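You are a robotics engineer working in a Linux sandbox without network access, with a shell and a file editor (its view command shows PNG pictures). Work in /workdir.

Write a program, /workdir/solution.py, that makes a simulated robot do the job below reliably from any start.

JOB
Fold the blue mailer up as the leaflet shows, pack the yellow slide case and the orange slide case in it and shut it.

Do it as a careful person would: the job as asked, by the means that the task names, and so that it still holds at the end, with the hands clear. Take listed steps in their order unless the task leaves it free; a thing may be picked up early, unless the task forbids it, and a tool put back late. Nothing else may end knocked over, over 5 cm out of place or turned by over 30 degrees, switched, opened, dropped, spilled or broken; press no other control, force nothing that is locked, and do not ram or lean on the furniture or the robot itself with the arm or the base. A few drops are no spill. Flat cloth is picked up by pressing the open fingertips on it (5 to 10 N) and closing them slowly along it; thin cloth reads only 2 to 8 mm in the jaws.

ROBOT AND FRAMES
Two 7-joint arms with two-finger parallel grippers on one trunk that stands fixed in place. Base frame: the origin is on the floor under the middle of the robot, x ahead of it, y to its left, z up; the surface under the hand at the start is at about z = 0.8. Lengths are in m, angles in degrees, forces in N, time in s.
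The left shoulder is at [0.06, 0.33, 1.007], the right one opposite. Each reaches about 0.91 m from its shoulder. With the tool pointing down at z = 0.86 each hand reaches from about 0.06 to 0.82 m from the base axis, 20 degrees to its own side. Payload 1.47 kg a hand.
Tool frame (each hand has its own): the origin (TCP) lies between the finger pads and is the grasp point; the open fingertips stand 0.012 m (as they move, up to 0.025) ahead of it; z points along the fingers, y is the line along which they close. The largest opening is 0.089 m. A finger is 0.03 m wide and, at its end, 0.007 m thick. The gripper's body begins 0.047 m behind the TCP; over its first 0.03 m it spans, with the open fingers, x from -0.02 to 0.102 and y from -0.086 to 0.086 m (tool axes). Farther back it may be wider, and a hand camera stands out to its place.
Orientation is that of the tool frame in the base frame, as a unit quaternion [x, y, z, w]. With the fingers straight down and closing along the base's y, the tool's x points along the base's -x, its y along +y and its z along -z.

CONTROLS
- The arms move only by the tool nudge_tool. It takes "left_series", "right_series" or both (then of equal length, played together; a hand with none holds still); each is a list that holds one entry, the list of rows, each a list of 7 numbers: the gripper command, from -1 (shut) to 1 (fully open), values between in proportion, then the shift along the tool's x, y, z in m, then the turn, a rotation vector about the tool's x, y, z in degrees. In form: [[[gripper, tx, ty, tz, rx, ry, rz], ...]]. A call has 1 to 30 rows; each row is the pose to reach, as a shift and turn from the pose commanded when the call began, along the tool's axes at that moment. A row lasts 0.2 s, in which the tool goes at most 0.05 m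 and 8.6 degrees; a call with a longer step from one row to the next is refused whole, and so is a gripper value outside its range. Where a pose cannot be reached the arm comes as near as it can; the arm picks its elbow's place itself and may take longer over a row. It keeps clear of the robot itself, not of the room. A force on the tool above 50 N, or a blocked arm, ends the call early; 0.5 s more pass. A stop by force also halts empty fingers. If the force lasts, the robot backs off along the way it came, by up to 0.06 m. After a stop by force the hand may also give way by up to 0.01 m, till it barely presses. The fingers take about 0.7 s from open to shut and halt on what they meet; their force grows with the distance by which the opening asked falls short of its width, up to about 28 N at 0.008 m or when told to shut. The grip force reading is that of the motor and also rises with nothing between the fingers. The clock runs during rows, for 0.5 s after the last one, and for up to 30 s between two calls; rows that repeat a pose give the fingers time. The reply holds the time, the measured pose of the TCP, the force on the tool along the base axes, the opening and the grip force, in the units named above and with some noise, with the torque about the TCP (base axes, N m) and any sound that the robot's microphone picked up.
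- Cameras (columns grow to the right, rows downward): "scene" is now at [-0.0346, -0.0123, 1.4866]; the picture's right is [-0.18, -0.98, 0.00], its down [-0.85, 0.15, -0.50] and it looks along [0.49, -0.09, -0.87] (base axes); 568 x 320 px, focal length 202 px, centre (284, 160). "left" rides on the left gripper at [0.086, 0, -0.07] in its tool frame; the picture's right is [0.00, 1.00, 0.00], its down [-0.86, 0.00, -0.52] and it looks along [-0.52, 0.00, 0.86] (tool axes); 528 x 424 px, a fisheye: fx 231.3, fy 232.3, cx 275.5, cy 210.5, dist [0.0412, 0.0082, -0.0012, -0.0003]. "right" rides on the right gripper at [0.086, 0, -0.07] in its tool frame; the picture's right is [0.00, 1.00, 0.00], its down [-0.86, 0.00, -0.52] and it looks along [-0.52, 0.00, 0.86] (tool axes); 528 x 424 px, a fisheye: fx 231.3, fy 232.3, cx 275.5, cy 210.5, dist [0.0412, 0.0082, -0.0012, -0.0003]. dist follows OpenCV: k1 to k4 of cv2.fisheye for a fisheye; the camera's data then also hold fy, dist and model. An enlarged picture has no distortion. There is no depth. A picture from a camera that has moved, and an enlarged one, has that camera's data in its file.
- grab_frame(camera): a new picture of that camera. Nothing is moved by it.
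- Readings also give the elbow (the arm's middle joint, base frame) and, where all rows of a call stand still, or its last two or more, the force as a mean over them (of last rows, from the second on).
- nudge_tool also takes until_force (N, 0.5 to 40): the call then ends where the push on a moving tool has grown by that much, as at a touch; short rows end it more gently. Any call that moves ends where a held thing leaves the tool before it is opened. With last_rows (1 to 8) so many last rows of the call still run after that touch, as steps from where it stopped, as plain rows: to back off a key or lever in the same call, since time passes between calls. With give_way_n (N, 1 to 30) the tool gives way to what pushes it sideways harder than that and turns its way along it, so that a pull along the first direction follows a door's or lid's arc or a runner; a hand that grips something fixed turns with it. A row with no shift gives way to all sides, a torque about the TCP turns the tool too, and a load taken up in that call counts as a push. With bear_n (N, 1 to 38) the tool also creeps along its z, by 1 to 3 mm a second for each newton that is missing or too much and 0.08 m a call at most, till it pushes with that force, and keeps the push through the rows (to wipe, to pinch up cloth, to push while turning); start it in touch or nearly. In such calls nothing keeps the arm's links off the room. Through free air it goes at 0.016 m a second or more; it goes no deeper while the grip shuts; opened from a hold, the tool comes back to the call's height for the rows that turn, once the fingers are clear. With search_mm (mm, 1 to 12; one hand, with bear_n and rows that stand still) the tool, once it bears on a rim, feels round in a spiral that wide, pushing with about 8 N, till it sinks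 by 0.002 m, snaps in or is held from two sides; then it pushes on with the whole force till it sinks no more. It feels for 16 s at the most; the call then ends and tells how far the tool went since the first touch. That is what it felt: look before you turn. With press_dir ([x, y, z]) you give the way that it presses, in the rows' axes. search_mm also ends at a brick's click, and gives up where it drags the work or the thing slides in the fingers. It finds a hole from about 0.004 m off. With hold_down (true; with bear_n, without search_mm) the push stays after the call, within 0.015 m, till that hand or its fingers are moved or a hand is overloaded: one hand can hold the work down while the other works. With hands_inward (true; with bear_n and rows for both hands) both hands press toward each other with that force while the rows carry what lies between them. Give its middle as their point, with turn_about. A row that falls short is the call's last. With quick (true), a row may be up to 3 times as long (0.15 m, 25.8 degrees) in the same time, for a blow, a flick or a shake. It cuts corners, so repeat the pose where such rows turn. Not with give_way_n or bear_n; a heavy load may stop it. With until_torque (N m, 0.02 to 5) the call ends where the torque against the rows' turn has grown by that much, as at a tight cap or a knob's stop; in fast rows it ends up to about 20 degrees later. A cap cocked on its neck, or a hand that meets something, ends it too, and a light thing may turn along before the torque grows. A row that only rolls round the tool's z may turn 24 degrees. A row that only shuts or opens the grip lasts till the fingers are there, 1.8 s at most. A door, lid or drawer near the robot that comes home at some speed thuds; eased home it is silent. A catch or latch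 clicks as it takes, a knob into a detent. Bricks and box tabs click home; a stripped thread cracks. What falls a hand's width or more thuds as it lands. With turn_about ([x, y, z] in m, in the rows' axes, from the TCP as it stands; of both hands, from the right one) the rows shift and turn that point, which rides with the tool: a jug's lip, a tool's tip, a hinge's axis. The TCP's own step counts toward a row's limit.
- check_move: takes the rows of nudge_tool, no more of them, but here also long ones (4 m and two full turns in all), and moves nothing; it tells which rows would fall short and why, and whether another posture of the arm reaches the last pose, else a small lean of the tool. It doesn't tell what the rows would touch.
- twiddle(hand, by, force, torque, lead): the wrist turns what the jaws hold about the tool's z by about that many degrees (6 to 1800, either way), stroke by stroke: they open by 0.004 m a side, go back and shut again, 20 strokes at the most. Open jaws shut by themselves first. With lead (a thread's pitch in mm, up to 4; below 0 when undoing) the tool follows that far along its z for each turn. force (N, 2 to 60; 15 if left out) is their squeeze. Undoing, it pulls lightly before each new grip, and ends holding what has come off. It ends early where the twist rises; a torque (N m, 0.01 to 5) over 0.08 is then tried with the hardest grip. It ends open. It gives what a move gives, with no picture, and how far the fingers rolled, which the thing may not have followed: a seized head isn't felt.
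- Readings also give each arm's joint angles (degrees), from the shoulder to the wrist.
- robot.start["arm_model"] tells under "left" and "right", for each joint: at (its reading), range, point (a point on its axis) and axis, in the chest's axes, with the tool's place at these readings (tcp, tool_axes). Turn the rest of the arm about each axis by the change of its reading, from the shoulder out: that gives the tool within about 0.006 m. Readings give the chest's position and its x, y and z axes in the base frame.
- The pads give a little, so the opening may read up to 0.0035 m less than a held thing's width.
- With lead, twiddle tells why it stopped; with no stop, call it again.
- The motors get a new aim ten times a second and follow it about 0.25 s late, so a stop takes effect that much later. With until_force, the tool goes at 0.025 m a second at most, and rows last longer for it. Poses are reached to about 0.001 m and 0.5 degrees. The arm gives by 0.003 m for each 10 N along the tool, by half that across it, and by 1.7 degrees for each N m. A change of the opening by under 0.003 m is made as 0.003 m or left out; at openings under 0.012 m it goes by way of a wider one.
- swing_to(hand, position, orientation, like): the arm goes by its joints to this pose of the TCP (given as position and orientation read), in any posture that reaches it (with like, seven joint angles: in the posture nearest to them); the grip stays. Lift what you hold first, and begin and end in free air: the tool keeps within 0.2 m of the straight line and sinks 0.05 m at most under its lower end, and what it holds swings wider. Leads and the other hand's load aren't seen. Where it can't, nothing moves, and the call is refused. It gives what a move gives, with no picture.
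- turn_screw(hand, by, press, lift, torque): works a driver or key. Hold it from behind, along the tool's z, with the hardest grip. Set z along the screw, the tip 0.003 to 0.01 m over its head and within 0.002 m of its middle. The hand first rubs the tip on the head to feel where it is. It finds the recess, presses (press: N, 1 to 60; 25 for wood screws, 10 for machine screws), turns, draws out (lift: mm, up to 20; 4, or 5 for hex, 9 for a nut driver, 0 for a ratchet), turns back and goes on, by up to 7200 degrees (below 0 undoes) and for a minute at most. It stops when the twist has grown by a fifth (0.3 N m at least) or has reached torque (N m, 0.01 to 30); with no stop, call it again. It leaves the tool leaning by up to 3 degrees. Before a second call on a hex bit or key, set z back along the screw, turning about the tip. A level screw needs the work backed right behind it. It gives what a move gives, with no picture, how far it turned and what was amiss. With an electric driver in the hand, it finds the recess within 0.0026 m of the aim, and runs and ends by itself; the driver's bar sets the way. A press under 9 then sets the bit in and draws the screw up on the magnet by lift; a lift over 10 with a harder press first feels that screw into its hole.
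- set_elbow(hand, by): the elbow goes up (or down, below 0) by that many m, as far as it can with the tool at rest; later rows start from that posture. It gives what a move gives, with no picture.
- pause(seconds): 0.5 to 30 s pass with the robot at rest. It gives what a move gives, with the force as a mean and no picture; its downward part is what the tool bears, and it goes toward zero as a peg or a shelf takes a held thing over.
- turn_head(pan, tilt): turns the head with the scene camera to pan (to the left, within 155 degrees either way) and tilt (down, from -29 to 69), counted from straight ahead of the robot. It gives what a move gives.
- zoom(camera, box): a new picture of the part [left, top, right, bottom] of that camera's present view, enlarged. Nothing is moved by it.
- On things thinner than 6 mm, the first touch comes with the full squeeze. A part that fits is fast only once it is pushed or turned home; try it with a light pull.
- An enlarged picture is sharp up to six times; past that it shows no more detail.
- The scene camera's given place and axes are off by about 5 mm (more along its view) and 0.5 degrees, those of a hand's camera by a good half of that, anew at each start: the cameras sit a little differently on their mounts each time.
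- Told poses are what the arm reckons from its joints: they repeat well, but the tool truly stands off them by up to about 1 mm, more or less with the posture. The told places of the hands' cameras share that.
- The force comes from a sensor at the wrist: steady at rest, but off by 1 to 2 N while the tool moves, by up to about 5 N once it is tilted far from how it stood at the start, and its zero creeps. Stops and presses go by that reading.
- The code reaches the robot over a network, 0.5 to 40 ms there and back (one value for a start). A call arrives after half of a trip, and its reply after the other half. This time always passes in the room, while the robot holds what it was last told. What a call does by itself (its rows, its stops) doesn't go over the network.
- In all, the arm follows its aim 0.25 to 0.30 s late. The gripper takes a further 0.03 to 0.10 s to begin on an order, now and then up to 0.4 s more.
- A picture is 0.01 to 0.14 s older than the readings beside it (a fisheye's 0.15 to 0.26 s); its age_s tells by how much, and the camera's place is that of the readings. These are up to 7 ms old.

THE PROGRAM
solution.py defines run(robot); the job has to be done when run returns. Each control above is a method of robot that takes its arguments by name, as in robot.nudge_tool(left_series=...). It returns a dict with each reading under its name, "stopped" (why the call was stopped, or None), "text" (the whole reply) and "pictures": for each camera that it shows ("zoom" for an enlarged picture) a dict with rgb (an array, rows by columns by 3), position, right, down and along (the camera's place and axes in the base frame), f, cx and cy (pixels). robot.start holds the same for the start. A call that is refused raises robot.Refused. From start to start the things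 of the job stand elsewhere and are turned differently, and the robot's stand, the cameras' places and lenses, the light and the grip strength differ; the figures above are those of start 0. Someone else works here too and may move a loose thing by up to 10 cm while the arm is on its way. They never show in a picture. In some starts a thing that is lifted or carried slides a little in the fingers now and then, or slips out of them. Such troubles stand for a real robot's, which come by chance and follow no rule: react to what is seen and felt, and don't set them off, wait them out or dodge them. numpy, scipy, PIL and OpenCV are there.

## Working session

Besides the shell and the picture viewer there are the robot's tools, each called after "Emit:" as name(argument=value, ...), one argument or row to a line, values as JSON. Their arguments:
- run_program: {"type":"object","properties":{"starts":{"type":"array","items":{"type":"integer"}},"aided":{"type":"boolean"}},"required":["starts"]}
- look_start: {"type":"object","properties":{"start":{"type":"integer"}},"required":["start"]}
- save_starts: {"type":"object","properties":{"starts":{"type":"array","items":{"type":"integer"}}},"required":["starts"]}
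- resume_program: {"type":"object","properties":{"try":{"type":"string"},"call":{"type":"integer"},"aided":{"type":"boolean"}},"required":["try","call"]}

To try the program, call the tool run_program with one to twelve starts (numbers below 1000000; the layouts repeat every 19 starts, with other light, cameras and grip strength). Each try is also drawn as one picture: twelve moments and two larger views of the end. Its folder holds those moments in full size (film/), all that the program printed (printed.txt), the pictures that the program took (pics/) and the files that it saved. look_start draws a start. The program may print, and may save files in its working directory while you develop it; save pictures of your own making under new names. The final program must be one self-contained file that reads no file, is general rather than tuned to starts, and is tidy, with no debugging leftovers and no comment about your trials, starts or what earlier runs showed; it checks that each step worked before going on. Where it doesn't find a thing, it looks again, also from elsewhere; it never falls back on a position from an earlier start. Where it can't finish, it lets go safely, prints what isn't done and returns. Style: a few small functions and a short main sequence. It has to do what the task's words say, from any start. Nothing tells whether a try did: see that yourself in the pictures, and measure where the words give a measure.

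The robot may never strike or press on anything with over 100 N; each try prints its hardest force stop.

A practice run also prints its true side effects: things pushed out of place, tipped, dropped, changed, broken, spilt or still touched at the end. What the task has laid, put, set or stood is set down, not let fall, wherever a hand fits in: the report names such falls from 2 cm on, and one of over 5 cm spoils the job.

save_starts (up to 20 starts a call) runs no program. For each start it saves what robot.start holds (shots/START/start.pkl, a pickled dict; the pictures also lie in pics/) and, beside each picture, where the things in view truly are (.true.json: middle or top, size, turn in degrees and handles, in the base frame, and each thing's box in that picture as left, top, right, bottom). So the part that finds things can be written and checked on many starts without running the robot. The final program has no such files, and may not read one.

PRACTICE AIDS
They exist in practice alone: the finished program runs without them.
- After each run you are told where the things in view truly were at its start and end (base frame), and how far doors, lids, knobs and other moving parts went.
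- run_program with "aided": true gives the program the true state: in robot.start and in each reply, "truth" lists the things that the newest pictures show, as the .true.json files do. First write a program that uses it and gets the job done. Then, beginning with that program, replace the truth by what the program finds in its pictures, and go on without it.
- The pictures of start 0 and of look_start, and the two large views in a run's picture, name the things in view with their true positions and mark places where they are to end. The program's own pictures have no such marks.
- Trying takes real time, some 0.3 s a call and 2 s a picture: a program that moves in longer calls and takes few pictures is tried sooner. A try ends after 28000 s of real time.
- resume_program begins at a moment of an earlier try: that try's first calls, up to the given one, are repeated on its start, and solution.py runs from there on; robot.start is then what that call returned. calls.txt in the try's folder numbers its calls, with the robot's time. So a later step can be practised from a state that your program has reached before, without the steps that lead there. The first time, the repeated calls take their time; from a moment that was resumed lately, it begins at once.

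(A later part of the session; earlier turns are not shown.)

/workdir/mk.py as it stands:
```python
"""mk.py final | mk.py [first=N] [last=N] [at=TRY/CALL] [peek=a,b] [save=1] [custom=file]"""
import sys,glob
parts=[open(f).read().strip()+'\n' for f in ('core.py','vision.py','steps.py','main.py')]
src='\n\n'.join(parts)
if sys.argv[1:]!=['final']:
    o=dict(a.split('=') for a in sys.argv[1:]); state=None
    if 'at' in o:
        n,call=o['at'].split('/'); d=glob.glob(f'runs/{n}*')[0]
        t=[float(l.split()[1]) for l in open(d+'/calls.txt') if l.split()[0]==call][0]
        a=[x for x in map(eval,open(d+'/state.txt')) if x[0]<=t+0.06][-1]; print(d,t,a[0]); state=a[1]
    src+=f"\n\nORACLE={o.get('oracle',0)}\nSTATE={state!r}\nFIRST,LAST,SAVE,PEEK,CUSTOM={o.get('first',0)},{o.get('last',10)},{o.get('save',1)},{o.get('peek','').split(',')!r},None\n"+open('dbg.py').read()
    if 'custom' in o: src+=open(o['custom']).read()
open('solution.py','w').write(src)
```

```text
truly, at the end (base frame, m): blue mailer middle [0.472, 0.164, 0.816], turned 1.0 degrees; blue mailer inside top [0.472, 0.166, 0.818], turned 1.0 degrees; blue mailer wall top middle [0.474, 0.091, 0.862], turned to 80.1 degrees (shut 90.0, open 0.0); blue mailer lid flap middle [0.474, 0.099, 0.843], turned to 86.8 degrees (shut 90.0, open 0.0); blue mailer front wall middle [0.474, 0.087, 0.839], turned to 89.4 degrees (shut 90.0, open 0.0); blue mailer inner wall middle [0.474, 0.094, 0.84], turned to 98.9 degrees (shut 90.0, open 0.0); blue mailer lid middle [0.472, 0.171, 0.861], turned to 92.8 degrees (shut 90.0, open 0.0); blue mailer back wall middle [0.471, 0.242, 0.839], turned to 87.5 degrees (shut 90.0, open 0.0); blue mailer right back ear middle [0.522, 0.239, 0.839], turned to 89.4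 degrees (shut 90.0, open 0.0); blue mailer left back ear middle [0.419, 0.236, 0.839], turned to 89.3 degrees (shut 90.0, open 0.0); blue mailer left lid wing middle [0.404, 0.166, 0.844], turned to 101.8 degrees (shut 90.0, open 0.0); blue mailer right lid wing middle [0.542, 0.17, 0.844], turned to 99.1 degrees (shut 90.0, open 0.0); blue mailer left side middle [0.396, 0.162, 0.839], turned to 89.2 degrees (shut 90.0, open 0.0); blue mailer right side middle [0.549, 0.166, 0.839], turned to 89.2 degrees (shut 90.0, open 0.0); packing board middle [0.473, 0.194, 0.807], turned -90.0 degrees; mailer leaflet middle [0.73, 0.195, 0.933], turned -90.0 degrees
truly, parts that move: blue mailer inner wall turns from 90 (shut) to 0 (open) degrees: 0 at the start, 0 to 111.2 on the way, 98.9 at the end; blue mailer left front ear turns from 90 (shut) to 0 (open) degrees: -0 at the start, -24 to 146.4 on the way, 89.6 at the end; blue mailer wall top turns from 90 (shut) to 0 (open) degrees: 0 at the start, 0 to 98.1 on the way, 80.1 at the end; blue mailer front wall turns from 90 (shut) to 0 (open) degrees: -0 at the start, -0 to 91.6 on the way, 89.4 at the end; blue mailer left side turns from 90 (shut) to 0 (open) degrees: 0 at the start, 0 to 144.6 on the way, 89.2 at the end; blue mailer left back ear turns from 90 (shut) to 0 (open) degrees: 0 at the start, -24 to 148.6 on the way, 89.3 at the end; blue mailer back wall turns from 90 (shut) to 0 (open) degrees: -0 at the start, -0 to 90.6 on the way, 87.5 at the end; blue mailer right front ear turns from 90 (shut) to 0 (open) degrees: -0 at the start, -13.4 to 147.6 on the way, 89.6 at the end

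start 117: the program ran to its end; ended at 636 s after 336 calls; force stops 0; side effects: none; picture: runs/047_start117/film.png
truly, at the start (base frame, m): blue mailer middle [0.369, 0.098, 0.816], turned 0.0 degrees; yellow slide case middle [0.303, -0.161, 0.824], turned 0.0 degrees; blue mailer inside top [0.369, 0.1, 0.818], turned 0.0 degrees; orange slide case middle [0.433, -0.189, 0.824], turned 145.0 degrees; blue mailer back wall middle [0.368, 0.197, 0.816], turned to -0.0 degrees (shut 90.0, open 0.0); packing board middle [0.369, 0.125, 0.807], turned -90.0 degrees; blue mailer inner wall middle [0.37, -0.053, 0.816], turned to 0.0 degrees (shut 90.0, open 0.0); blue mailer right side middle [0.468, 0.099, 0.816], turned to 0.0 degrees (shut 90.0, open 0.0); blue mailer left side middle [0.27, 0.097, 0.816], turned to 0.0 degrees (shut 90.0, open 0.0); blue mailer wall top middle [0.37, -0.027, 0.816], turned to 0.0 degrees (shut 90.0, open 0.0); blue mailer right back ear middle [0.467, 0.197, 0.816], turned to 0.0 degrees (shut 90.0, open 0.0); blue mailer left back ear middle [0.269, 0.196, 0.816], turned to 0.0 degrees (shut 90.0, open 0.0); blue mailer right front ear middle [0.469, -0.003, 0.816], turned to -0.0 degrees (shut 90.0, open 0.0); blue mailer front wall middle [0.37, -0.001, 0.816], turned to -0.0 degrees (shut 90.0, open 0.0); blue mailer lid middle [0.367, 0.291, 0.816], turned to 0.0 degrees (shut 90.0, open 0.0); blue mailer left front ear middle [0.271, -0.004, 0.816], turned to -0.0 degrees (shut 90.0, open 0.0)
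truly, at the end (base frame, m): blue mailer middle [0.368, 0.096, 0.816], turned -1.0 degrees; blue mailer inside top [0.368, 0.098, 0.818], turned -1.0 degrees; blue mailer wall top middle [0.368, 0.023, 0.862], turned to 81.1 degrees (shut 90.0, open 0.0); blue mailer lid flap middle [0.368, 0.031, 0.845], turned to 87.4 degrees (shut 90.0, open 0.0); blue mailer front wall middle [0.368, 0.019, 0.839], turned to 89.4 degrees (shut 90.0, open 0.0); blue mailer inner wall middle [0.368, 0.026, 0.84], turned to 97.9 degrees (shut 90.0, open 0.0); blue mailer lid middle [0.368, 0.103, 0.862], turned to 92.0 degrees (shut 90.0, open 0.0); blue mailer back wall middle [0.369, 0.174, 0.839], turned to 87.2 degrees (shut 90.0, open 0.0); blue mailer left back ear middle [0.318, 0.17, 0.839], turned to 89.3 degrees (shut 90.0, open 0.0); blue mailer right back ear middle [0.42, 0.169, 0.839], turned to 89.3 degrees (shut 90.0, open 0.0); blue mailer left lid wing middle [0.299, 0.101, 0.846], turned to 99.9 degrees (shut 90.0, open 0.0); blue mailer right lid wing middle [0.437, 0.1, 0.846], turned to 99.8 degrees (shut 90.0, open 0.0); blue mailer left side middle [0.292, 0.097, 0.839], turned to 89.0 degrees (shut 90.0, open 0.0); blue mailer right side middle [0.445, 0.096, 0.839], turned to 89.0 degrees (shut 90.0, open 0.0); packing board middle [0.369, 0.125, 0.807], turned -90.0 degrees; mailer leaflet middle [0.63, 0.145, 0.933], turned -90.0 degrees
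truly, parts that move: blue mailer back wall turns from 90 (shut) to 0 (open) degrees: -0 at the start, -0.1 to 90.5 on the way, 87.2 at the end; blue mailer inner wall turns from 90 (shut) to 0 (open) degrees: 0 at the start, 0 to 110.9 on the way, 97.9 at the end; blue mailer right side turns from 90 (shut) to 0 (open) degrees: 0 at the start, 0 to 140.6 on the way, 89 at the end; blue mailer left side turns from 90 (shut) to 0 (open) degrees: 0 at the start, 0 to 140.4 on the way, 89 at the end; blue mailer wall top turns from 90 (shut) to 0 (open) degrees: 0 at the start, 0 to 98.2 on the way, 81.1 at the end; blue mailer right back ear turns from 90 (shut) to 0 (open) degrees: 0 at the start, -12.8 to 146.3 on the way, 89.3 at the end; blue mailer left back ear turns from 90 (shut) to 0 (open) degrees: 0 at the start, -12.5 to 148.3 on the way, 89.3 at the end; blue mailer right front ear turns from 90 (shut) to 0 (open) degrees: -0 at the start, -12.9 to 146.7 on the way, 89.6 at the end

start 118: the program ran to its end; ended at 651 s after 338 calls; force stops 0; side effects: none; picture: runs/047_start118/film.png
truly, at the start (base frame, m): blue mailer middle [0.38, 0.168, 0.816], turned 0.0 degrees; yellow slide case middle [0.312, -0.09, 0.824], turned 0.0 degrees; blue mailer inside top [0.38, 0.17, 0.818], turned 0.0 degrees; orange slide case middle [0.431, -0.139, 0.824], turned -63.0 degrees; blue mailer inner wall middle [0.38, 0.018, 0.816], turned to 0.0 degrees (shut 90.0, open 0.0); blue mailer wall top middle [0.38, 0.043, 0.816], turned to 0.0 degrees (shut 90.0, open 0.0); blue mailer front wall middle [0.38, 0.069, 0.816], turned to -0.0 degrees (shut 90.0, open 0.0); blue mailer left side middle [0.281, 0.168, 0.816], turned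 to 0.0 degrees (shut 90.0, open 0.0); blue mailer right front ear middle [0.479, 0.067, 0.816], turned to -0.0 degrees (shut 90.0, open 0.0); packing board middle [0.38, 0.195, 0.807], turned -90.0 degrees; blue mailer back wall middle [0.38, 0.268, 0.816], turned to -0.0 degrees (shut 90.0, open 0.0); blue mailer left front ear middle [0.281, 0.067, 0.816], turned to -0.0 degrees (shut 90.0, open 0.0); blue mailer left back ear middle [0.281, 0.267, 0.816], turned to 0.0 degrees (shut 90.0, open 0.0); blue mailer right side middle [0.479, 0.168, 0.816], turned to 0.0 degrees (shut 90.0, open 0.0); blue mailer right back ear middle [0.479, 0.267, 0.816], turned to 0.0 degrees (shut 90.0, open 0.0); blue mailer lid middle [0.38, 0.362, 0.816], turned to 0.0 degrees (shut 90.0, open 0.0)
truly, at the end (base frame, m): blue mailer middle [0.382, 0.165, 0.816], turned -1.0 degrees; blue mailer inside top [0.382, 0.167, 0.818], turned -1.0 degrees; blue mailer wall top middle [0.381, 0.092, 0.862], turned to 80.8 degrees (shut 90.0, open 0.0); blue mailer lid flap middle [0.381, 0.1, 0.846], turned to 87.4 degrees (shut 90.0, open 0.0); blue mailer front wall middle [0.381, 0.088, 0.839], turned to 89.4 degrees (shut 90.0, open 0.0); blue mailer inner wall middle [0.381, 0.095, 0.84], turned to 98.2 degrees (shut 90.0, open 0.0); blue mailer lid middle [0.383, 0.172, 0.863], turned to 91.9 degrees (shut 90.0, open 0.0); blue mailer back wall middle [0.384, 0.243, 0.839], turned to 87.2 degrees (shut 90.0, open 0.0); blue mailer left back ear middle [0.332, 0.239, 0.839], turned to 89.3 degrees (shut 90.0, open 0.0); blue mailer right back ear middle [0.435, 0.238, 0.839], turned to 89.3 degrees (shut 90.0, open 0.0); blue mailer right lid wing middle [0.451, 0.168, 0.846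], turned to 100.8 degrees (shut 90.0, open 0.0); blue mailer left lid wing middle [0.313, 0.17, 0.846], turned to 98.4 degrees (shut 90.0, open 0.0); blue mailer right side middle [0.459, 0.164, 0.839], turned to 89.0 degrees (shut 90.0, open 0.0); blue mailer left side middle [0.306, 0.166, 0.839], turned to 89.0 degrees (shut 90.0, open 0.0); packing board middle [0.38, 0.196, 0.807], turned -90.0 degrees; mailer leaflet middle [0.63, 0.195, 0.933], turned -90.0 degrees
truly, parts that move: blue mailer inner wall turns from 90 (shut) to 0 (open) degrees: 0 at the start, 0 to 111.9 on the way, 98.2 at the end; blue mailer wall top turns from 90 (shut) to 0 (open) degrees: 0 at the start, 0 to 98.3 on the way, 80.8 at the end; blue mailer front wall turns from 90 (shut) to 0 (open) degrees: -0 at the start, -0 to 90.6 on the way, 89.4 at the end; blue mailer left side turns from 90 (shut) to 0 (open) degrees: 0 at the start, 0 to 144 on the way, 89 at the end; blue mailer right front ear turns from 90 (shut) to 0 (open) degrees: -0 at the start, -19.3 to 146.5 on the way, 89.6 at the end; blue mailer back wall turns from 90 (shut) to 0 (open) degrees: -0 at the start, -0 to 90.5 on the way, 87.2 at the end; blue mailer left front ear turns from 90 (shut) to 0 (open) degrees: -0 at the start, -22.3 to 147.3 on the way, 89.6 at the end; blue mailer left back ear turns from 90 (shut) to 0 (open) degrees: 0 at the start, -22.3 to 148 on the way, 89.3 at the end

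start 119: the program ran to its end; ended at 639 s after 368 calls; force stops 1, the hardest at 50 N; side effects: none; picture: runs/047_start119/film.png
truly, at the start (base frame, m): blue mailer middle [0.32, 0.051, 0.816], turned 0.0 degrees; yellow slide case middle [0.25, -0.207, 0.824], turned 0.0 degrees; blue mailer inside top [0.32, 0.053, 0.818], turned 0.0 degrees; orange slide case middle [0.377, -0.211, 0.824], turned -22.0 degrees; blue mailer inner wall middle [0.319, -0.1, 0.816], turned to 0.0 degrees (shut 90.0, open 0.0); blue mailer right front ear middle [0.418, -0.051, 0.816], turned to -0.0 degrees (shut 90.0, open 0.0); blue mailer wall top middle [0.319, -0.074, 0.816], turned to 0.0 degrees (shut 90.0, open 0.0); blue mailer front wall middle [0.319, -0.048, 0.816], turned to -0.0 degrees (shut 90.0, open 0.0); mailer leaflet middle [0.58, 0.095, 0.933], turned -90.0 degrees; booklet middle [0.55, -0.36, 0.803], turned -97.0 degrees; booklet middle [0.55, -0.36, 0.801], turned -86.0 degrees; blue mailer right back ear middle [0.419, 0.149, 0.816], turned to 0.0 degrees (shut 90.0, open 0.0); blue mailer back wall middle [0.32, 0.15, 0.816], turned to -0.0 degrees (shut 90.0, open 0.0); blue mailer right side middle [0.419, 0.051, 0.816], turned to 0.0 degrees (shut 90.0, open 0.0); packing board middle [0.32, 0.078, 0.807], turned -90.0 degrees; blue mailer left front ear middle [0.22, -0.05, 0.816], turned to -0.0 degrees (shut 90.0, open 0.0)
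truly, at the end (base frame, m): blue mailer middle [0.316, 0.051, 0.816], turned -1.0 degrees; yellow slide case middle [0.323, 0.095, 0.827], turned -1.0 degrees; blue mailer inside top [0.316, 0.052, 0.818], turned -1.0 degrees; orange slide case middle [0.315, 0.032, 0.845], turned -1.0 degrees; blue mailer lid flap middle [0.321, 0.266, 0.962], turned to 44.5 degrees (shut 90.0, open 0.0); blue mailer lid middle [0.32, 0.213, 0.895], turned to 3.2 degrees (shut 90.0, open 0.0); blue mailer right lid wing middle [0.389, 0.202, 0.909], turned to 98.7 degrees (shut 90.0, open 0.0); blue mailer left lid wing middle [0.248, 0.205, 0.91], turned to 92.0 degrees (shut 90.0, open 0.0); blue mailer inner wall middle [0.315, -0.033, 0.876], turned to 22.8 degrees (shut 90.0, open 0.0); blue mailer back wall middle [0.318, 0.145, 0.831], turned to 40.5 degrees (shut 90.0, open 0.0); blue mailer wall top middle [0.314, -0.05, 0.857], turned to 56.4 degrees (shut 90.0, open 0.0); blue mailer right back ear middle [0.371, 0.125, 0.841], turned to 84.6 degrees (shut 90.0, open 0.0); blue mailer left back ear middle [0.265, 0.127, 0.84], turned to 84.2 degrees (shut 90.0, open 0.0); blue mailer front wall middle [0.315, -0.039, 0.835], turned to 55.5 degrees (shut 90.0, open 0.0); blue mailer right front ear middle [0.365, -0.021, 0.842], turned to 94.8 degrees (shut 90.0, open 0.0); blue mailer right side middle [0.395, 0.049, 0.839], turned to 84.6 degrees (shut 90.0, open 0.0)
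truly, parts that move: blue mailer inner wall turns from 90 (shut) to 0 (open) degrees: 0 at the start, 0 to 37 on the way, 22.8 at the end; blue mailer right front ear turns from 90 (shut) to 0 (open) degrees: -0 at the start, -14.5 to 159.2 on the way, 94.8 at the end; blue mailer wall top turns from 90 (shut) to 0 (open) degrees: 0 at the start, 0 to 95.9 on the way, 56.4 at the end; blue mailer front wall turns from 90 (shut) to 0 (open) degrees: -0 at the start, -0 to 111.3 on the way, 55.5 at the end; blue mailer right back ear turns from 90 (shut) to 0 (open) degrees: 0 at the start, -14.5 to 147.9 on the way, 84.6 at the end; blue mailer back wall turns from 90 (shut) to 0 (open) degrees: -0 at the start, -0.1 to 86.4 on the way, 40.5 at the end; blue mailer right side turns from 90 (shut) to 0 (open) degrees: 0 at the start, 0 to 141.4 on the way, 84.6 at the end; blue mailer left front ear turns from 90 (shut) to 0 (open) degrees: -0 at the start, -24.9 to 159.4 on the way, 95 at the end
Stopped: the orange slide case is not to be found. Not done: pack the orange slide case, shut the lid

start 120: the program ran to its end; ended at 769 s after 410 calls; force stops 0; side effects: none; picture: runs/047_start120/film.png
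truly, at the start (base frame, m): blue mailer middle [0.38, 0.218, 0.816], turned 0.0 degrees; yellow slide case middle [0.289, -0.023, 0.824], turned -89.0 degrees; blue mailer inside top [0.38, 0.22, 0.818], turned 0.0 degrees; orange slide case middle [0.426, -0.051, 0.824], turned 2.0 degrees; blue mailer back wall middle [0.38, 0.318, 0.816], turned to -0.0 degrees (shut 90.0, open 0.0); blue mailer left back ear middle [0.281, 0.317, 0.816], turned to 0.0 degrees (shut 90.0, open 0.0); blue mailer lid middle [0.38, 0.412, 0.816], turned to 0.0 degrees (shut 90.0, open 0.0); blue mailer left lid wing middle [0.291, 0.415, 0.816], turned to 0.0 degrees (shut 90.0, open 0.0); packing board middle [0.38, 0.245, 0.807], turned -90.0 degrees; blue mailer left side middle [0.281, 0.218, 0.816], turned to 0.0 degrees (shut 90.0, open 0.0); blue mailer inner wall middle [0.38, 0.068, 0.816], turned to 0.0 degrees (shut 90.0, open 0.0); blue mailer right back ear middle [0.479, 0.317, 0.816], turned to 0.0 degrees (shut 90.0, open 0.0); blue mailer wall top middle [0.38, 0.093, 0.816], turned to 0.0 degrees (shut 90.0, open 0.0); blue mailer left front ear middle [0.281, 0.117, 0.816], turned to -0.0 degrees (shut 90.0, open 0.0); blue mailer right lid wing middle [0.469, 0.415, 0.816], turned to 0.0 degrees (shut 90.0, open 0.0); blue mailer front wall middle [0.38, 0.119, 0.816], turned to -0.0 degrees (shut 90.0, open 0.0)
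truly, at the end (base frame, m): blue mailer middle [0.38, 0.214, 0.816], turned 0.0 degrees; blue mailer inside top [0.38, 0.215, 0.818], turned 0.0 degrees; blue mailer wall top middle [0.379, 0.14, 0.862], turned to 81.1 degrees (shut 90.0, open 0.0); blue mailer lid flap middle [0.379, 0.148, 0.847], turned to 88.2 degrees (shut 90.0, open 0.0); blue mailer front wall middle [0.379, 0.137, 0.839], turned to 89.4 degrees (shut 90.0, open 0.0); blue mailer inner wall middle [0.379, 0.144, 0.84], turned to 97.9 degrees (shut 90.0, open 0.0); blue mailer lid middle [0.38, 0.221, 0.863], turned to 91.1 degrees (shut 90.0, open 0.0); blue mailer back wall middle [0.38, 0.291, 0.839], turned to 87.5 degrees (shut 90.0, open 0.0); blue mailer left back ear middle [0.329, 0.288, 0.839], turned to 89.3 degrees (shut 90.0, open 0.0); blue mailer right back ear middle [0.432, 0.287, 0.839], turned to 89.3 degrees (shut 90.0, open 0.0); blue mailer left lid wing middle [0.311, 0.218, 0.846], turned to 100.8 degrees (shut 90.0, open 0.0); blue mailer right lid wing middle [0.449, 0.217, 0.846], turned to 97.8 degrees (shut 90.0, open 0.0); blue mailer left side middle [0.303, 0.214, 0.839], turned to 89.0 degrees (shut 90.0, open 0.0); blue mailer right side middle [0.456, 0.213, 0.839], turned to 89.0 degrees (shut 90.0, open 0.0); packing board middle [0.38, 0.246, 0.807], turned -90.0 degrees; mailer leaflet middle [0.63, 0.245, 0.933], turned -90.0 degrees
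truly, parts that move: blue mailer back wall turns from 90 (shut) to 0 (open) degrees: -0 at the start, -0 to 90.6 on the way, 87.5 at the end; blue mailer left back ear turns from 90 (shut) to 0 (open) degrees: 0 at the start, -12 to 146.7 on the way, 89.3 at the end; blue mailer lid turns from 90 (shut) to 0 (open) degrees: 0 at the start, -0.3 to 91.1 on the way, 91.1 at the end; blue mailer left lid wing turns from 90 (shut) to 0 (open) degrees: 0 at the start, 0 to 171.2 on the way, 100.8 at the end; blue mailer left side turns from 90 (shut) to 0 (open) degrees: 0 at the start, 0 to 140.1 on the way, 89 at the end; blue mailer inner wall turns from 90 (shut) to 0 (open) degrees: 0 at the start, 0 to 110.2 on the way, 97.9 at the end; blue mailer right back ear turns from 90 (shut) to 0 (open) degrees: 0 at the start, -19.6 to 144.7 on the way, 89.3 at the end; blue mailer wall top turns from 90 (shut) to 0 (open) degrees: 0 at the start, 0 to 98.4 on the way, 81.1 at the end

start 121: the program ran to its end; ended at 653 s after 341 calls; force stops 0; side effects: none; picture: runs/047_start121/film.png
truly, at the start (base frame, m): blue mailer middle [0.33, 0.068, 0.816], turned 0.0 degrees; yellow slide case middle [0.25, -0.197, 0.824], turned -95.0 degrees; blue mailer inside top [0.33, 0.07, 0.818], turned 0.0 degrees; orange slide case middle [0.366, -0.238, 0.824], turned -99.0 degrees; mailer leaflet middle [0.58, 0.095, 0.933], turned -90.0 degrees; blue mailer right side middle [0.429, 0.068, 0.816], turned to 0.0 degrees (shut 90.0, open 0.0); blue mailer back wall middle [0.33, 0.168, 0.816], turned to -0.0 degrees (shut 90.0, open 0.0); blue mailer right back ear middle [0.429, 0.167, 0.816], turned to 0.0 degrees (shut 90.0, open 0.0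); packing board middle [0.33, 0.095, 0.807], turned -90.0 degrees; blue mailer front wall middle [0.33, -0.031, 0.816], turned to -0.0 degrees (shut 90.0, open 0.0); blue mailer right front ear middle [0.429, -0.033, 0.816], turned to -0.0 degrees (shut 90.0, open 0.0); blue mailer left side middle [0.231, 0.068, 0.816], turned to 0.0 degrees (shut 90.0, open 0.0); blue mailer inner wall middle [0.33, -0.082, 0.816], turned to 0.0 degrees (shut 90.0, open 0.0); blue mailer left back ear middle [0.231, 0.167, 0.816], turned to 0.0 degrees (shut 90.0, open 0.0); blue mailer wall top middle [0.33, -0.057, 0.816], turned to 0.0 degrees (shut 90.0, open 0.0); blue mailer lid middle [0.33, 0.262, 0.816], turned to 0.0 degrees (shut 90.0, open 0.0)
truly, at the end (base frame, m): blue mailer middle [0.332, 0.068, 0.816], turned -2.0 degrees; blue mailer inside top [0.332, 0.069, 0.818], turned -2.0 degrees; blue mailer wall top middle [0.33, -0.006, 0.862], turned to 80.2 degrees (shut 90.0, open 0.0); blue mailer front wall middle [0.329, -0.009, 0.839], turned to 89.4 degrees (shut 90.0, open 0.0); blue mailer inner wall middle [0.33, -0.002, 0.84], turned to 98.8 degrees (shut 90.0, open 0.0); blue mailer lid flap middle [0.33, 0.001, 0.841], turned to 89.1 degrees (shut 90.0, open 0.0); blue mailer lid middle [0.332, 0.073, 0.86], turned to 91.1 degrees (shut 90.0, open 0.0); blue mailer back wall middle [0.334, 0.144, 0.839], turned to 90.0 degrees (shut 90.0, open 0.0); blue mailer left back ear middle [0.283, 0.143, 0.839], turned to 89.6 degrees (shut 90.0, open 0.0); blue mailer right back ear middle [0.385, 0.14, 0.839], turned to 89.6 degrees (shut 90.0, open 0.0); blue mailer left lid wing middle [0.263, 0.072, 0.843], turned to 100.4 degrees (shut 90.0, open 0.0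); blue mailer right lid wing middle [0.4, 0.068, 0.843], turned to 101.7 degrees (shut 90.0, open 0.0); blue mailer left side middle [0.255, 0.07, 0.839], turned to 89.2 degrees (shut 90.0, open 0.0); blue mailer right side middle [0.409, 0.065, 0.839], turned to 89.2 degrees (shut 90.0, open 0.0); packing board middle [0.33, 0.095, 0.807], turned -90.0 degrees; mailer leaflet middle [0.58, 0.095, 0.933], turned -90.0 degrees
truly, parts that move: blue mailer right side turns from 90 (shut) to 0 (open) degrees: 0 at the start, 0 to 143.1 on the way, 89.2 at the end; blue mailer back wall turns from 90 (shut) to 0 (open) degrees: -0 at the start, -0.1 to 90.6 on the way, 90 at the end; blue mailer right back ear turns from 90 (shut) to 0 (open) degrees: 0 at the start, -19.8 to 149.9 on the way, 89.6 at the end; blue mailer front wall turns from 90 (shut) to 0 (open) degrees: -0 at the start, -0 to 90.6 on the way, 89.4 at the end; blue mailer right front ear turns from 90 (shut) to 0 (open) degrees: -0 at the start, -19.8 to 148.3 on the way, 89.6 at the end; blue mailer left side turns from 90 (shut) to 0 (open) degrees: 0 at the start, 0 to 146.4 on the way, 89.2 at the end; blue mailer inner wall turns from 90 (shut) to 0 (open) degrees: 0 at the start, 0 to 110.9 on the way, 98.8 at the end; blue mailer left back ear turns from 90 (shut) to 0 (open) degrees: 0 at the start, -27.9 to 147.5 on the way, 89.6 at the end

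start 122: the program ran to its end; ended at 722 s after 380 calls; force stops 0; side effects: none; picture: runs/047_start122/film.png
truly, at the start (base frame, m): blue mailer middle [0.38, 0.118, 0.816], turned 0.0 degrees; yellow slide case middle [0.333, -0.092, 0.824], turned -1.0 degrees; blue mailer inside top [0.38, 0.12, 0.818], turned 0.0 degrees; orange slide case middle [0.446, -0.172, 0.824], turned -172.0 degrees; blue mailer back wall middle [0.38, 0.218, 0.816], turned to -0.0 degrees (shut 90.0, open 0.0); blue mailer left back ear middle [0.281, 0.217, 0.816], turned to 0.0 degrees (shut 90.0, open 0.0); blue mailer left side middle [0.281, 0.118, 0.816], turned to 0.0 degrees (shut 90.0, open 0.0); packing board middle [0.38, 0.145, 0.807], turned -90.0 degrees; blue mailer lid middle [0.38, 0.312, 0.816], turned to 0.0 degrees (shut 90.0, open 0.0); blue mailer left lid wing middle [0.291, 0.315, 0.816], turned to 0.0 degrees (shut 90.0, open 0.0); blue mailer right back ear middle [0.479, 0.217, 0.816], turned to 0.0 degrees (shut 90.0, open 0.0); blue mailer right side middle [0.479, 0.118, 0.816], turned to 0.0 degrees (shut 90.0, open 0.0); blue mailer inner wall middle [0.38, -0.032, 0.816], turned to 0.0 degrees (shut 90.0, open 0.0); blue mailer wall top middle [0.38, -0.007, 0.816], turned to 0.0 degrees (shut 90.0, open 0.0); blue mailer front wall middle [0.38, 0.019, 0.816], turned to -0.0 degrees (shut 90.0, open 0.0); blue mailer right lid wing middle [0.469, 0.315, 0.816], turned to 0.0 degrees (shut 90.0, open 0.0)
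truly, at the end (base frame, m): blue mailer middle [0.383, 0.137, 0.816], turned 0.0 degrees; blue mailer inside top [0.383, 0.139, 0.818], turned 0.0 degrees; blue mailer wall top middle [0.383, 0.064, 0.862], turned to 83.2 degrees (shut 90.0, open 0.0); blue mailer front wall middle [0.383, 0.06, 0.839], turned to 89.4 degrees (shut 90.0, open 0.0); blue mailer inner wall middle [0.383, 0.068, 0.84], turned to 95.8 degrees (shut 90.0, open 0.0); blue mailer lid flap middle [0.383, 0.072, 0.841], turned to 85.8 degrees (shut 90.0, open 0.0); blue mailer lid middle [0.383, 0.144, 0.86], turned to 93.8 degrees (shut 90.0, open 0.0); blue mailer back wall middle [0.384, 0.215, 0.839], turned to 87.3 degrees (shut 90.0, open 0.0); blue mailer left back ear middle [0.333, 0.211, 0.839], turned to 89.4 degrees (shut 90.0, open 0.0); blue mailer right back ear middle [0.435, 0.21, 0.839], turned to 89.4 degrees (shut 90.0, open 0.0); blue mailer right lid wing middle [0.452, 0.141, 0.843], turned to 100.7 degrees (shut 90.0, open 0.0); blue mailer left lid wing middle [0.314, 0.142, 0.843], turned to 100.0 degrees (shut 90.0, open 0.0); blue mailer right side middle [0.46, 0.137, 0.839], turned to 89.9 degrees (shut 90.0, open 0.0); blue mailer left side middle [0.307, 0.138, 0.839], turned to 89.8 degrees (shut 90.0, open 0.0); packing board middle [0.38, 0.145, 0.807], turned -90.0 degrees; mailer leaflet middle [0.63, 0.145, 0.933], turned -90.0 degrees
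truly, parts that move: blue mailer back wall turns from 90 (shut) to 0 (open) degrees: -0 at the start, -0 to 90.6 on the way, 87.3 at the end; blue mailer left back ear turns from 90 (shut) to 0 (open) degrees: 0 at the start, -24.9 to 144.5 on the way, 89.4 at the end; blue mailer left side turns from 90 (shut) to 0 (open) degrees: 0 at the start, 0 to 144.9 on the way, 89.8 at the end; blue mailer lid turns from 90 (shut) to 0 (open) degrees: 0 at the start, -0.3 to 93.8 on the way, 93.8 at the end; blue mailer left lid wing turns from 90 (shut) to 0 (open) degrees: 0 at the start, 0 to 170.8 on the way, 100 at the end; blue mailer right back ear turns from 90 (shut) to 0 (open) degrees: 0 at the start, -18.5 to 146.8 on the way, 89.4 at the end; blue mailer right side turns from 90 (shut) to 0 (open) degrees: 0 at the start, 0 to 142.6 on the way, 89.9 at the end; blue mailer inner wall turns from 90 (shut) to 0 (open) degrees: 0 at the start, 0 to 110.6 on the way, 95.8 at the end
```

```bash
cd /workdir; mkdir -p old; for f in core vision steps main; do cp $f.py old/${f}_047.py; done; ls runs/047_start115 runs/047_start115/film; ls runs/047_start115/pics | wc -l; sed -n 170,380p runs/047_start115/calls.txt | cut -c1-150 | head -120
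```

```text
runs/047_start115:
calls.txt
film
film.png
pics
printed.txt
solution.py

runs/047_start115/film:
00_0s.png
01_19s.png
02_45s.png
03_94s.png
04_124s.png
05_157s.png
06_197s.png
07_251s.png
08_319s.png
09_438s.png
10_543s.png
11_647s.png
96
170 338.3 s nudge_tool
171 339.2 s nudge_tool
172 340.0 s nudge_tool
173 340.1 s grab_frame
174 344.7 s nudge_tool
175 347.0 s nudge_tool
176 348.2 s nudge_tool
177 349.8 s nudge_tool
178 350.8 s nudge_tool
179 351.7 s nudge_tool
180 353.7 s nudge_tool
181 355.5 s nudge_tool
182 356.8 s nudge_tool
183 358.4 s nudge_tool
184 359.4 s nudge_tool
185 360.4 s nudge_tool
186 362.4 s nudge_tool
187 364.1 s nudge_tool
188 367.9 s nudge_tool
189 369.1 s nudge_tool
190 370.2 s nudge_tool
191 370.9 s nudge_tool
192 372.1 s nudge_tool
193 373.1 s nudge_tool
194 374.1 s pause
195 375.9 s nudge_tool
196 377.6 s nudge_tool
197 378.8 s nudge_tool
198 378.9 s grab_frame
199 380.2 s nudge_tool
200 381.4 s nudge_tool
201 381.4 s grab_frame
202 387.4 s nudge_tool
203 389.3 s nudge_tool
204 390.1 s nudge_tool
205 391.6 s nudge_tool
206 392.6 s nudge_tool
207 393.6 s nudge_tool
208 395.6 s nudge_tool
209 397.4 s nudge_tool
210 398.6 s nudge_tool
211 400.1 s nudge_tool
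212 401.1 s nudge_tool
213 402.3 s nudge_tool
214 404.3 s nudge_tool
215 406.1 s nudge_tool
216 409.8 s nudge_tool
217 411.0 s nudge_tool
218 412.1 s nudge_tool
219 412.9 s nudge_tool
220 414.0 s nudge_tool
221 415.0 s nudge_tool
222 416.0 s pause
223 417.8 s nudge_tool
224 419.6 s nudge_tool
225 420.9 s nudge_tool
226 420.9 s grab_frame
227 422.4 s nudge_tool
228 423.5 s nudge_tool
229 423.6 s grab_frame
230 429.3 s nudge_tool
231 431.1 s nudge_tool
232 432.1 s nudge_tool
233 433.7 s nudge_tool
234 434.7 s nudge_tool
235 435.6 s nudge_tool
236 437.6 s nudge_tool
237 439.4 s nudge_tool
238 440.6 s nudge_tool
239 442.2 s nudge_tool
240 443.1 s nudge_tool
241 444.1 s nudge_tool
242 446.1 s nudge_tool
243 447.9 s nudge_tool
244 451.7 s nudge_tool
245 452.8 s nudge_tool
246 453.9 s nudge_tool
247 454.7 s nudge_tool
248 455.8 s nudge_tool
249 457.0 s nudge_tool
250 458.0 s pause
251 459.8 s nudge_tool
252 461.6 s nudge_tool
253 462.7 s nudge_tool
254 462.8 s grab_frame
255 464.3 s nudge_tool
256 465.5 s nudge_tool
257 465.5 s grab_frame
258 471.7 s nudge_tool
259 474.3 s nudge_tool
260 475.9 s nudge_tool
261 477.4 s nudge_tool
262 478.4 s nudge_tool
263 479.4 s nudge_tool
264 481.4 s nudge_tool
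265 483.2 s nudge_tool
266 484.3 s nudge_tool
267 485.9 s nudge_tool
268 486.9 s nudge_tool
269 487.9 s nudge_tool
270 489.9 s nudge_tool
271 491.6 s nudge_tool
272 495.4 s nudge_tool
273 496.6 s nudge_tool
274 497.7 s nudge_tool
275 498.5 s nudge_tool
276 499.6 s nudge_tool
277 500.7 s nudge_tool
278 501.7 s pause
279 503.5 s nudge_tool
280 505.3 s nudge_tool
281 506.6 s nudge_tool
282 506.7 s grab_frame
283 508.1 s nudge_tool
284 509.2 s nudge_tool
285 509.3 s grab_frame
286 515.6 s nudge_tool
287 517.3 s nudge_tool
288 518.3 s nudge_tool
289 519.9 s nudge_tool
```

View /workdir/runs/047_start115/film.png

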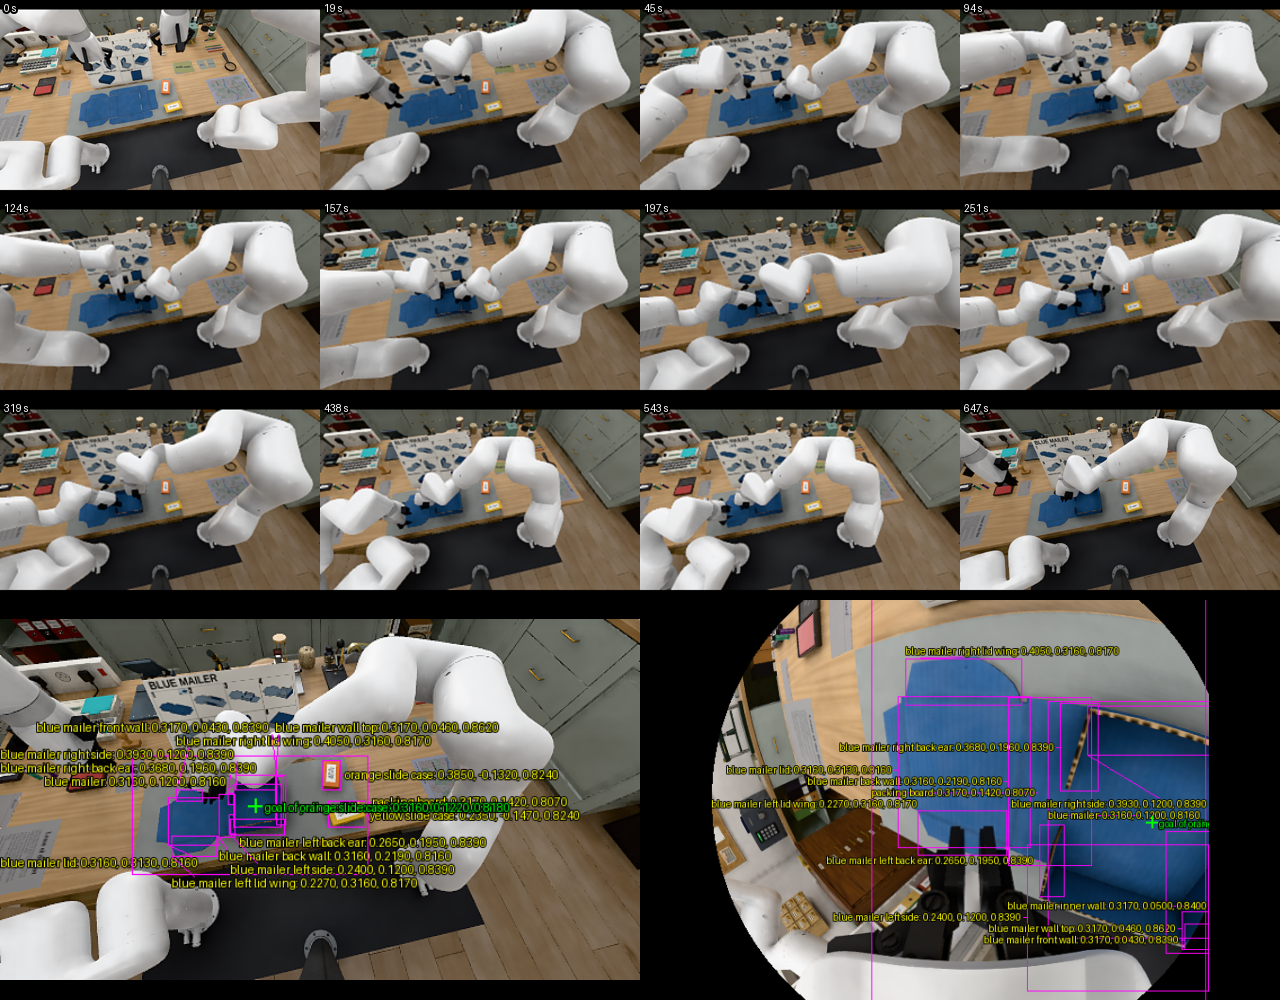

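```bash
cd /workdir && cat dbg.py; cat lg.py; sed -n 150,175p runs/047_start115/calls.txt | cut -c1-150
```

```text
# ======== debug layer
import pickle, time, functools
NAMES={'right side':'far side','left side':'near side','right back ear':'far back ear','left back ear':'near back ear','right front ear':'far front ear','left front ear':'near front ear','front wall':'front wall','wall top':'wall top','inner wall':'inner wall','back wall':'back wall','lid':'lid','right lid wing':'far wing','left lid wing':'near wing','lid flap':'tuck'}
SH=lambda n:''.join(w[0] for w in n.split()).upper() if ' ' in n else n[:3].upper()
SH=lambda n,f=SH:'FRW' if n=='front wall' else f(n)
G={'T':{},'last':{},'n':0,'pics':[]}
_log=open('log.txt','w')
def log(*a): print(*a,file=_log,flush=True)
np.set_printoptions(suppress=True)
def both(*a): print(*a); log(*a)
def truth(rep):
    t=rep.get('truth') or []; t=t['things'] if isinstance(t,dict) else t
    return {a['name']:a for a in t}
def true_state():
    T=G['T']; m=T.get('blue mailer')
    return (np.r_[1000*np.array(m['centre'][:2]),815,m['yaw']] if m else None),{v:T['blue mailer '+k]['now'] for k,v in NAMES.items() if 'blue mailer '+k in T}
def look(arms, colour, cameras=OTHER):
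    V=[]
    if arms.reply['t']-G.get('tt',-9)>4: G['T']={}
    G['tt']=arms.reply['t']
    for c in cameras:
        r=arms.robot.grab_frame(camera=c); G['T'].update(truth(r)); V.append(View(r['pictures'][c], colour, arms.mount[c], arms.cast[c]))
    G['views']=V
    return V
def peek(arms,tag=''):
    if not AIDED(arms): return
    look(arms,'blue'); p,a=true_state()
    ch=' '.join(f'{SH(k)}={v:.0f}' for k,v in a.items() if abs(v-G['last'].get(k,0))>0.9); G['last'].update({k:v for k,v in a.items() if abs(v-G['last'].get(k,0))>0.9})
    log('      peek',tag,None if p is None else p[[0,1,3]].round(),ch)
AIDED=lambda arms:'truth' in arms.robot.start
_survey=survey
def survey(box,views,*creases):
    before=(box.place.copy(),dict(box.angles)); t=time.process_time(); now=G['arms'].reply['t']
    ok=_survey(box,views,*creases)
    p,a=true_state(); G['n']+=1
    pickle.dump(dict(views=[(v.picture,v.mount.copy()) for v in views],before=before,creases=creases,place=p,angles=a,t=now),open(f"sv{G['n']:02d}.pkl",'wb')) if SAVE else None
    n=[agreement([v],mailer_faces(box.place,box.angles)) for v in views]
    s=' '.join(f"{SH(k)}={v:.0f}"+(f"/{a[k]:.0f}" if k in a else '') for k,v in box.angles.items() if k in creases or (k in a and abs(a[k]-v)>(14 if k.endswith(' ear') else 6)))
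    log(f"   sv{G['n']} t={now:.0f}",n,(box.place if p is None else box.place-p)[[0,1,3]].round(1),s,'' if ok else 'NOT SEEN',f'{time.process_time()-t:.1f}s')
    if (abs(box.place-before[0])>10).any(): log('   MOVED',(box.place-before[0]).round())
    if p is not None and (abs(box.place-p)[[0,1,3]]>(6,4,2)).any(): log('   BAD PLACE')
    G['last'].update(a)
    if ORACLE and p is not None: box.angles.update(a)
    return ok
_fit_case=fit_case
def fit_case(views,guess):
    c=_fit_case(views,guess); G['n']+=1
    T={k:v for k,v in G['T'].items() if 'slide case' in k}
    pickle.dump(dict(views=[(v.picture,v.mount.copy()) for v in views],guess=guess,truth=T),open(f"cs{G['n']:02d}.pkl",'wb')) if SAVE else None
    s=''
    if c is not None:
        s=f'{c.round(1)} {[agreement([v],case_faces(c)) for v in views]}'
        if T:
            t=min(T.values(),key=lambda t:np.linalg.norm(1000*np.array(t['centre'])-c[:3])); s+=f" err {(c[:3]-1000*np.array(t['centre'])).round(1)} {wrap(c[3]-t['yaw'],180):.1f} tilt {t['tilt']}"
    log(f"   cs{G['n']}",s or 'None')
    return c
_move=Arms.move
def _logged(self,ways,*a,**k):
    import sys
    ok=_move(self,ways,*a,**k); f=sys._getframe(1)
    while f.f_code.co_name in('shift',): f=f.f_back
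    name=f.f_code.co_name
    with open('state.txt','a') as o: o.write(repr((self.reply['t'],dict(aim={h:v.tolist() for h,v in self.aim.items()},zero={h:v.tolist() for h,v in self.zero.items()},mount={h:v.tolist() for h,v in self.mount.items()},cast={h:v.tolist() for h,v in self.cast.items()},place=G['box'].place.tolist(),angles={k:float(v) for k,v in G['box'].angles.items()})))+'\n')
    err={h:self.position(h)-self.aim[h][:3] for h in ways}
    if name!='travel' or max(np.linalg.norm(e) for e in err.values())>2.5:
        log(f"    {self.reply['t']:.1f} {name}",*[f"{h[0]} e=%.1f,%.1f,%.1f F=%.1f,%.1f,%.1f g={self.gap(h):.1f}/{self.reply[h+'_grip_force']:.0f}"%(*err[h],*self.force(h)) for h in ways],'' if ok else 'STOP',*([self.reply[h+'_joint angles'] for h in ways] if max(np.linalg.norm(e) for e in err.values())>25 else []))
    if name in PEEK: peek(self)
    if name in('pick','place','carry') and 'case' in PEEK and AIDED(self):
        V=look(self,'blue',['right']); G['n']+=1; hand=self.measured('right'); R=attitude(hand[3],hand[4:7]); tips=hand[:3]+tip_length(54)*R.apply(Z)
        T={k:v for k,v in G['T'].items() if 'slide case' in k}
        if T:
            k,t=min(T.items(),key=lambda t:np.linalg.norm(1000*np.array(t[1]['centre'])-tips))
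            log('      case',G['n'],k[0],R.inv().apply(1000*np.array(t['centre'])-tips).round(),round(wrap(t['yaw']-hand[3],180)),t['tilt'])
            pickle.dump(dict(views=[(v.picture,v.mount.copy()) for v in V],hand=hand,truth=T),open(f"ih{G['n']:02d}.pkl",'wb'))
    return ok
Arms.move=_logged
class Spy:
    def __init__(s,r): s.r=r
    def __getattr__(s,n):
        f=getattr(s.r,n)
        if n in('start','Refused'): return f
        def g(**k):
            rep=f(**k)
            if n=='swing_to': log('    SWING',k['hand'],np.round(k['like']),rep[k['hand']+'_joint angles'],rep['t'])
            for line in rep['text'].split('\n'):
                if line.split(':')[0] not in rep and not line.startswith(('truth','picture','left joints allow','right joints allow')) and n not in('grab_frame','zoom') or 'heard' in line: log('    TEXT',n,line[:260])
            return rep
        return g
def run(robot):
    robot=Spy(robot)
    arms,box=Arms(robot),Box(); G['box']=box; G['arms']=arms
    if STATE:
        for k in {'aim','zero','mount','cast'}&set(STATE): setattr(arms,k,{h:np.array(v) for h,v in STATE[k].items()})
        box.place,box.angles=np.array(STATE['place']),STATE['angles']
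    for title,step in (CUSTOM or STEPS[FIRST:LAST]):
        log('==',title,arms.reply['t'],*[np.round(arms.reply[h+'_joint angles']).astype(int) for h in OTHER])
        try: step(arms,box)
        except (Unfinished,robot.Refused) as reason:
            both('FAILED',title,arms.reply['t'],reason); break
        if step is find_blank: log('mount',arms.mount['left'].round(2),arms.mount['right'].round(2),'cast',arms.cast['left'].round(2),arms.cast['right'].round(2),box.place.round(1))
    else: both('all done',arms.reply['t'])
    if LAST>=10 and not CUSTOM: withdraw(arms,box)
import sys,re
t=open(sys.argv[1]).read()
if len(sys.argv)>2: t=t[t.index(sys.argv[2]):]
if len(sys.argv)>3 and sys.argv[3] in t: t=t[:t.index(sys.argv[3])]
t=re.sub(r'\n +peek +\[[^]]*\]',' |',t); t=re.sub(r' [NF][FB]E=\d+','',t); t=re.sub(r' +',' ',t); t=re.sub(r' \d\.\ds\n','\n',t)
print(t)
150 302.2 s nudge_tool
151 304.0 s nudge_tool
152 304.9 s nudge_tool
153 307.5 s nudge_tool
154 308.9 s nudge_tool
155 310.1 s nudge_tool
156 310.1 s grab_frame
157 312.3 s nudge_tool
158 313.5 s nudge_tool
159 313.5 s grab_frame
160 318.6 s nudge_tool
161 321.0 s nudge_tool
162 322.6 s nudge_tool
163 327.1 s nudge_tool
164 328.3 s nudge_tool
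165 328.3 s grab_frame
166 332.8 s nudge_tool
167 334.5 s nudge_tool
168 335.7 s nudge_tool
169 337.1 s nudge_tool
170 338.3 s nudge_tool
171 339.2 s nudge_tool
172 340.0 s nudge_tool
173 340.1 s grab_frame
174 344.7 s nudge_tool
175 347.0 s nudge_tool
```

View /workdir/runs/047_start119/film.png

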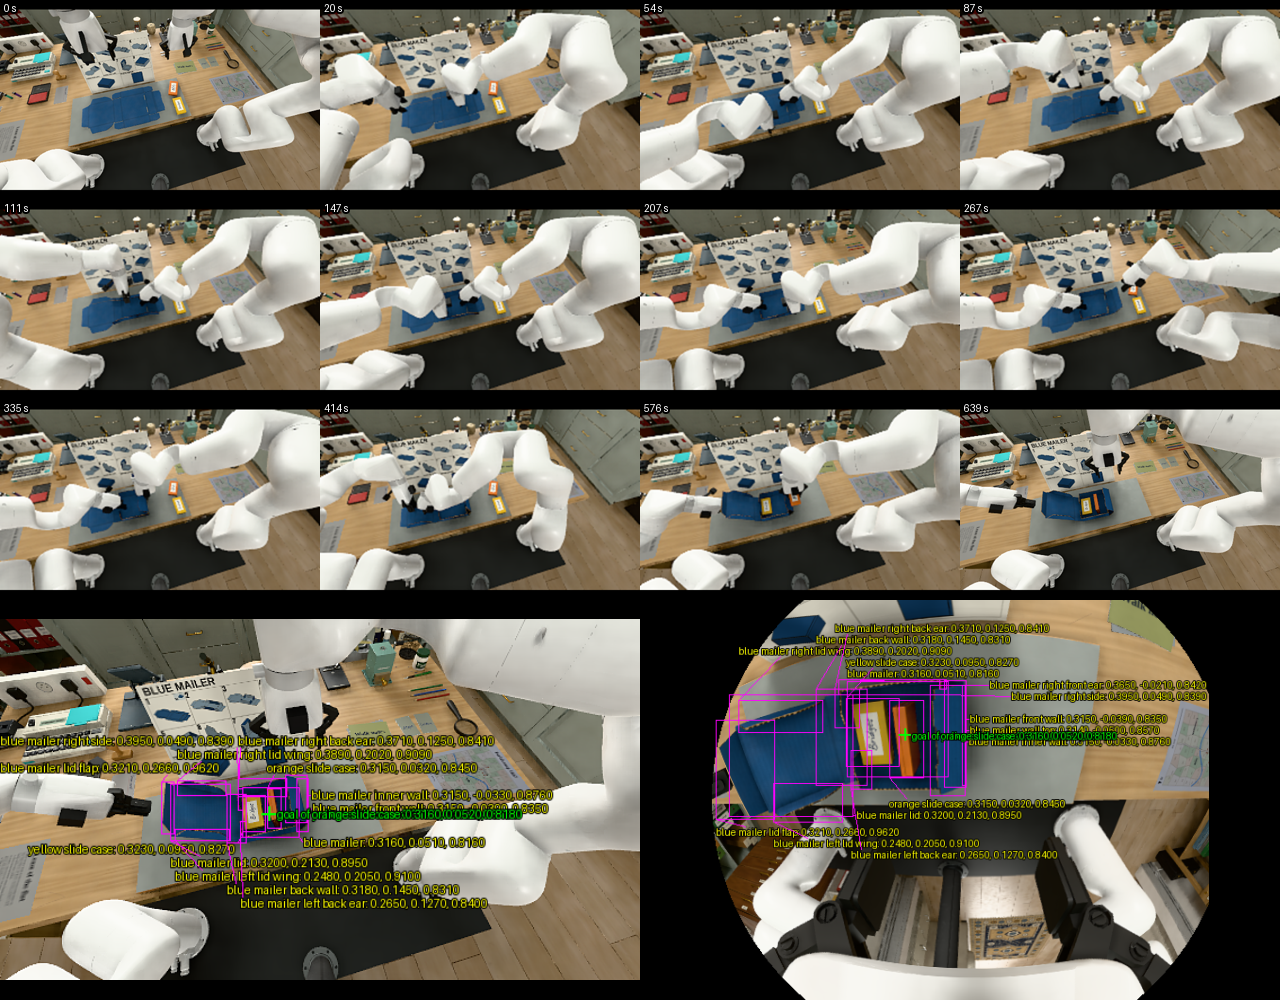

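```bash
cd /workdir && cp solution.py old/final_047.py && python mk.py last=6 peek=crease_top,straddle_front,roll_front && tail -3 solution.py
```

```text
        if step is find_blank: log('mount',arms.mount['left'].round(2),arms.mount['right'].round(2),'cast',arms.cast['left'].round(2),arms.cast['right'].round(2),box.place.round(1))
    else: both('all done',arms.reply['t'])
    if LAST>=10 and not CUSTOM: withdraw(arms,box)
```

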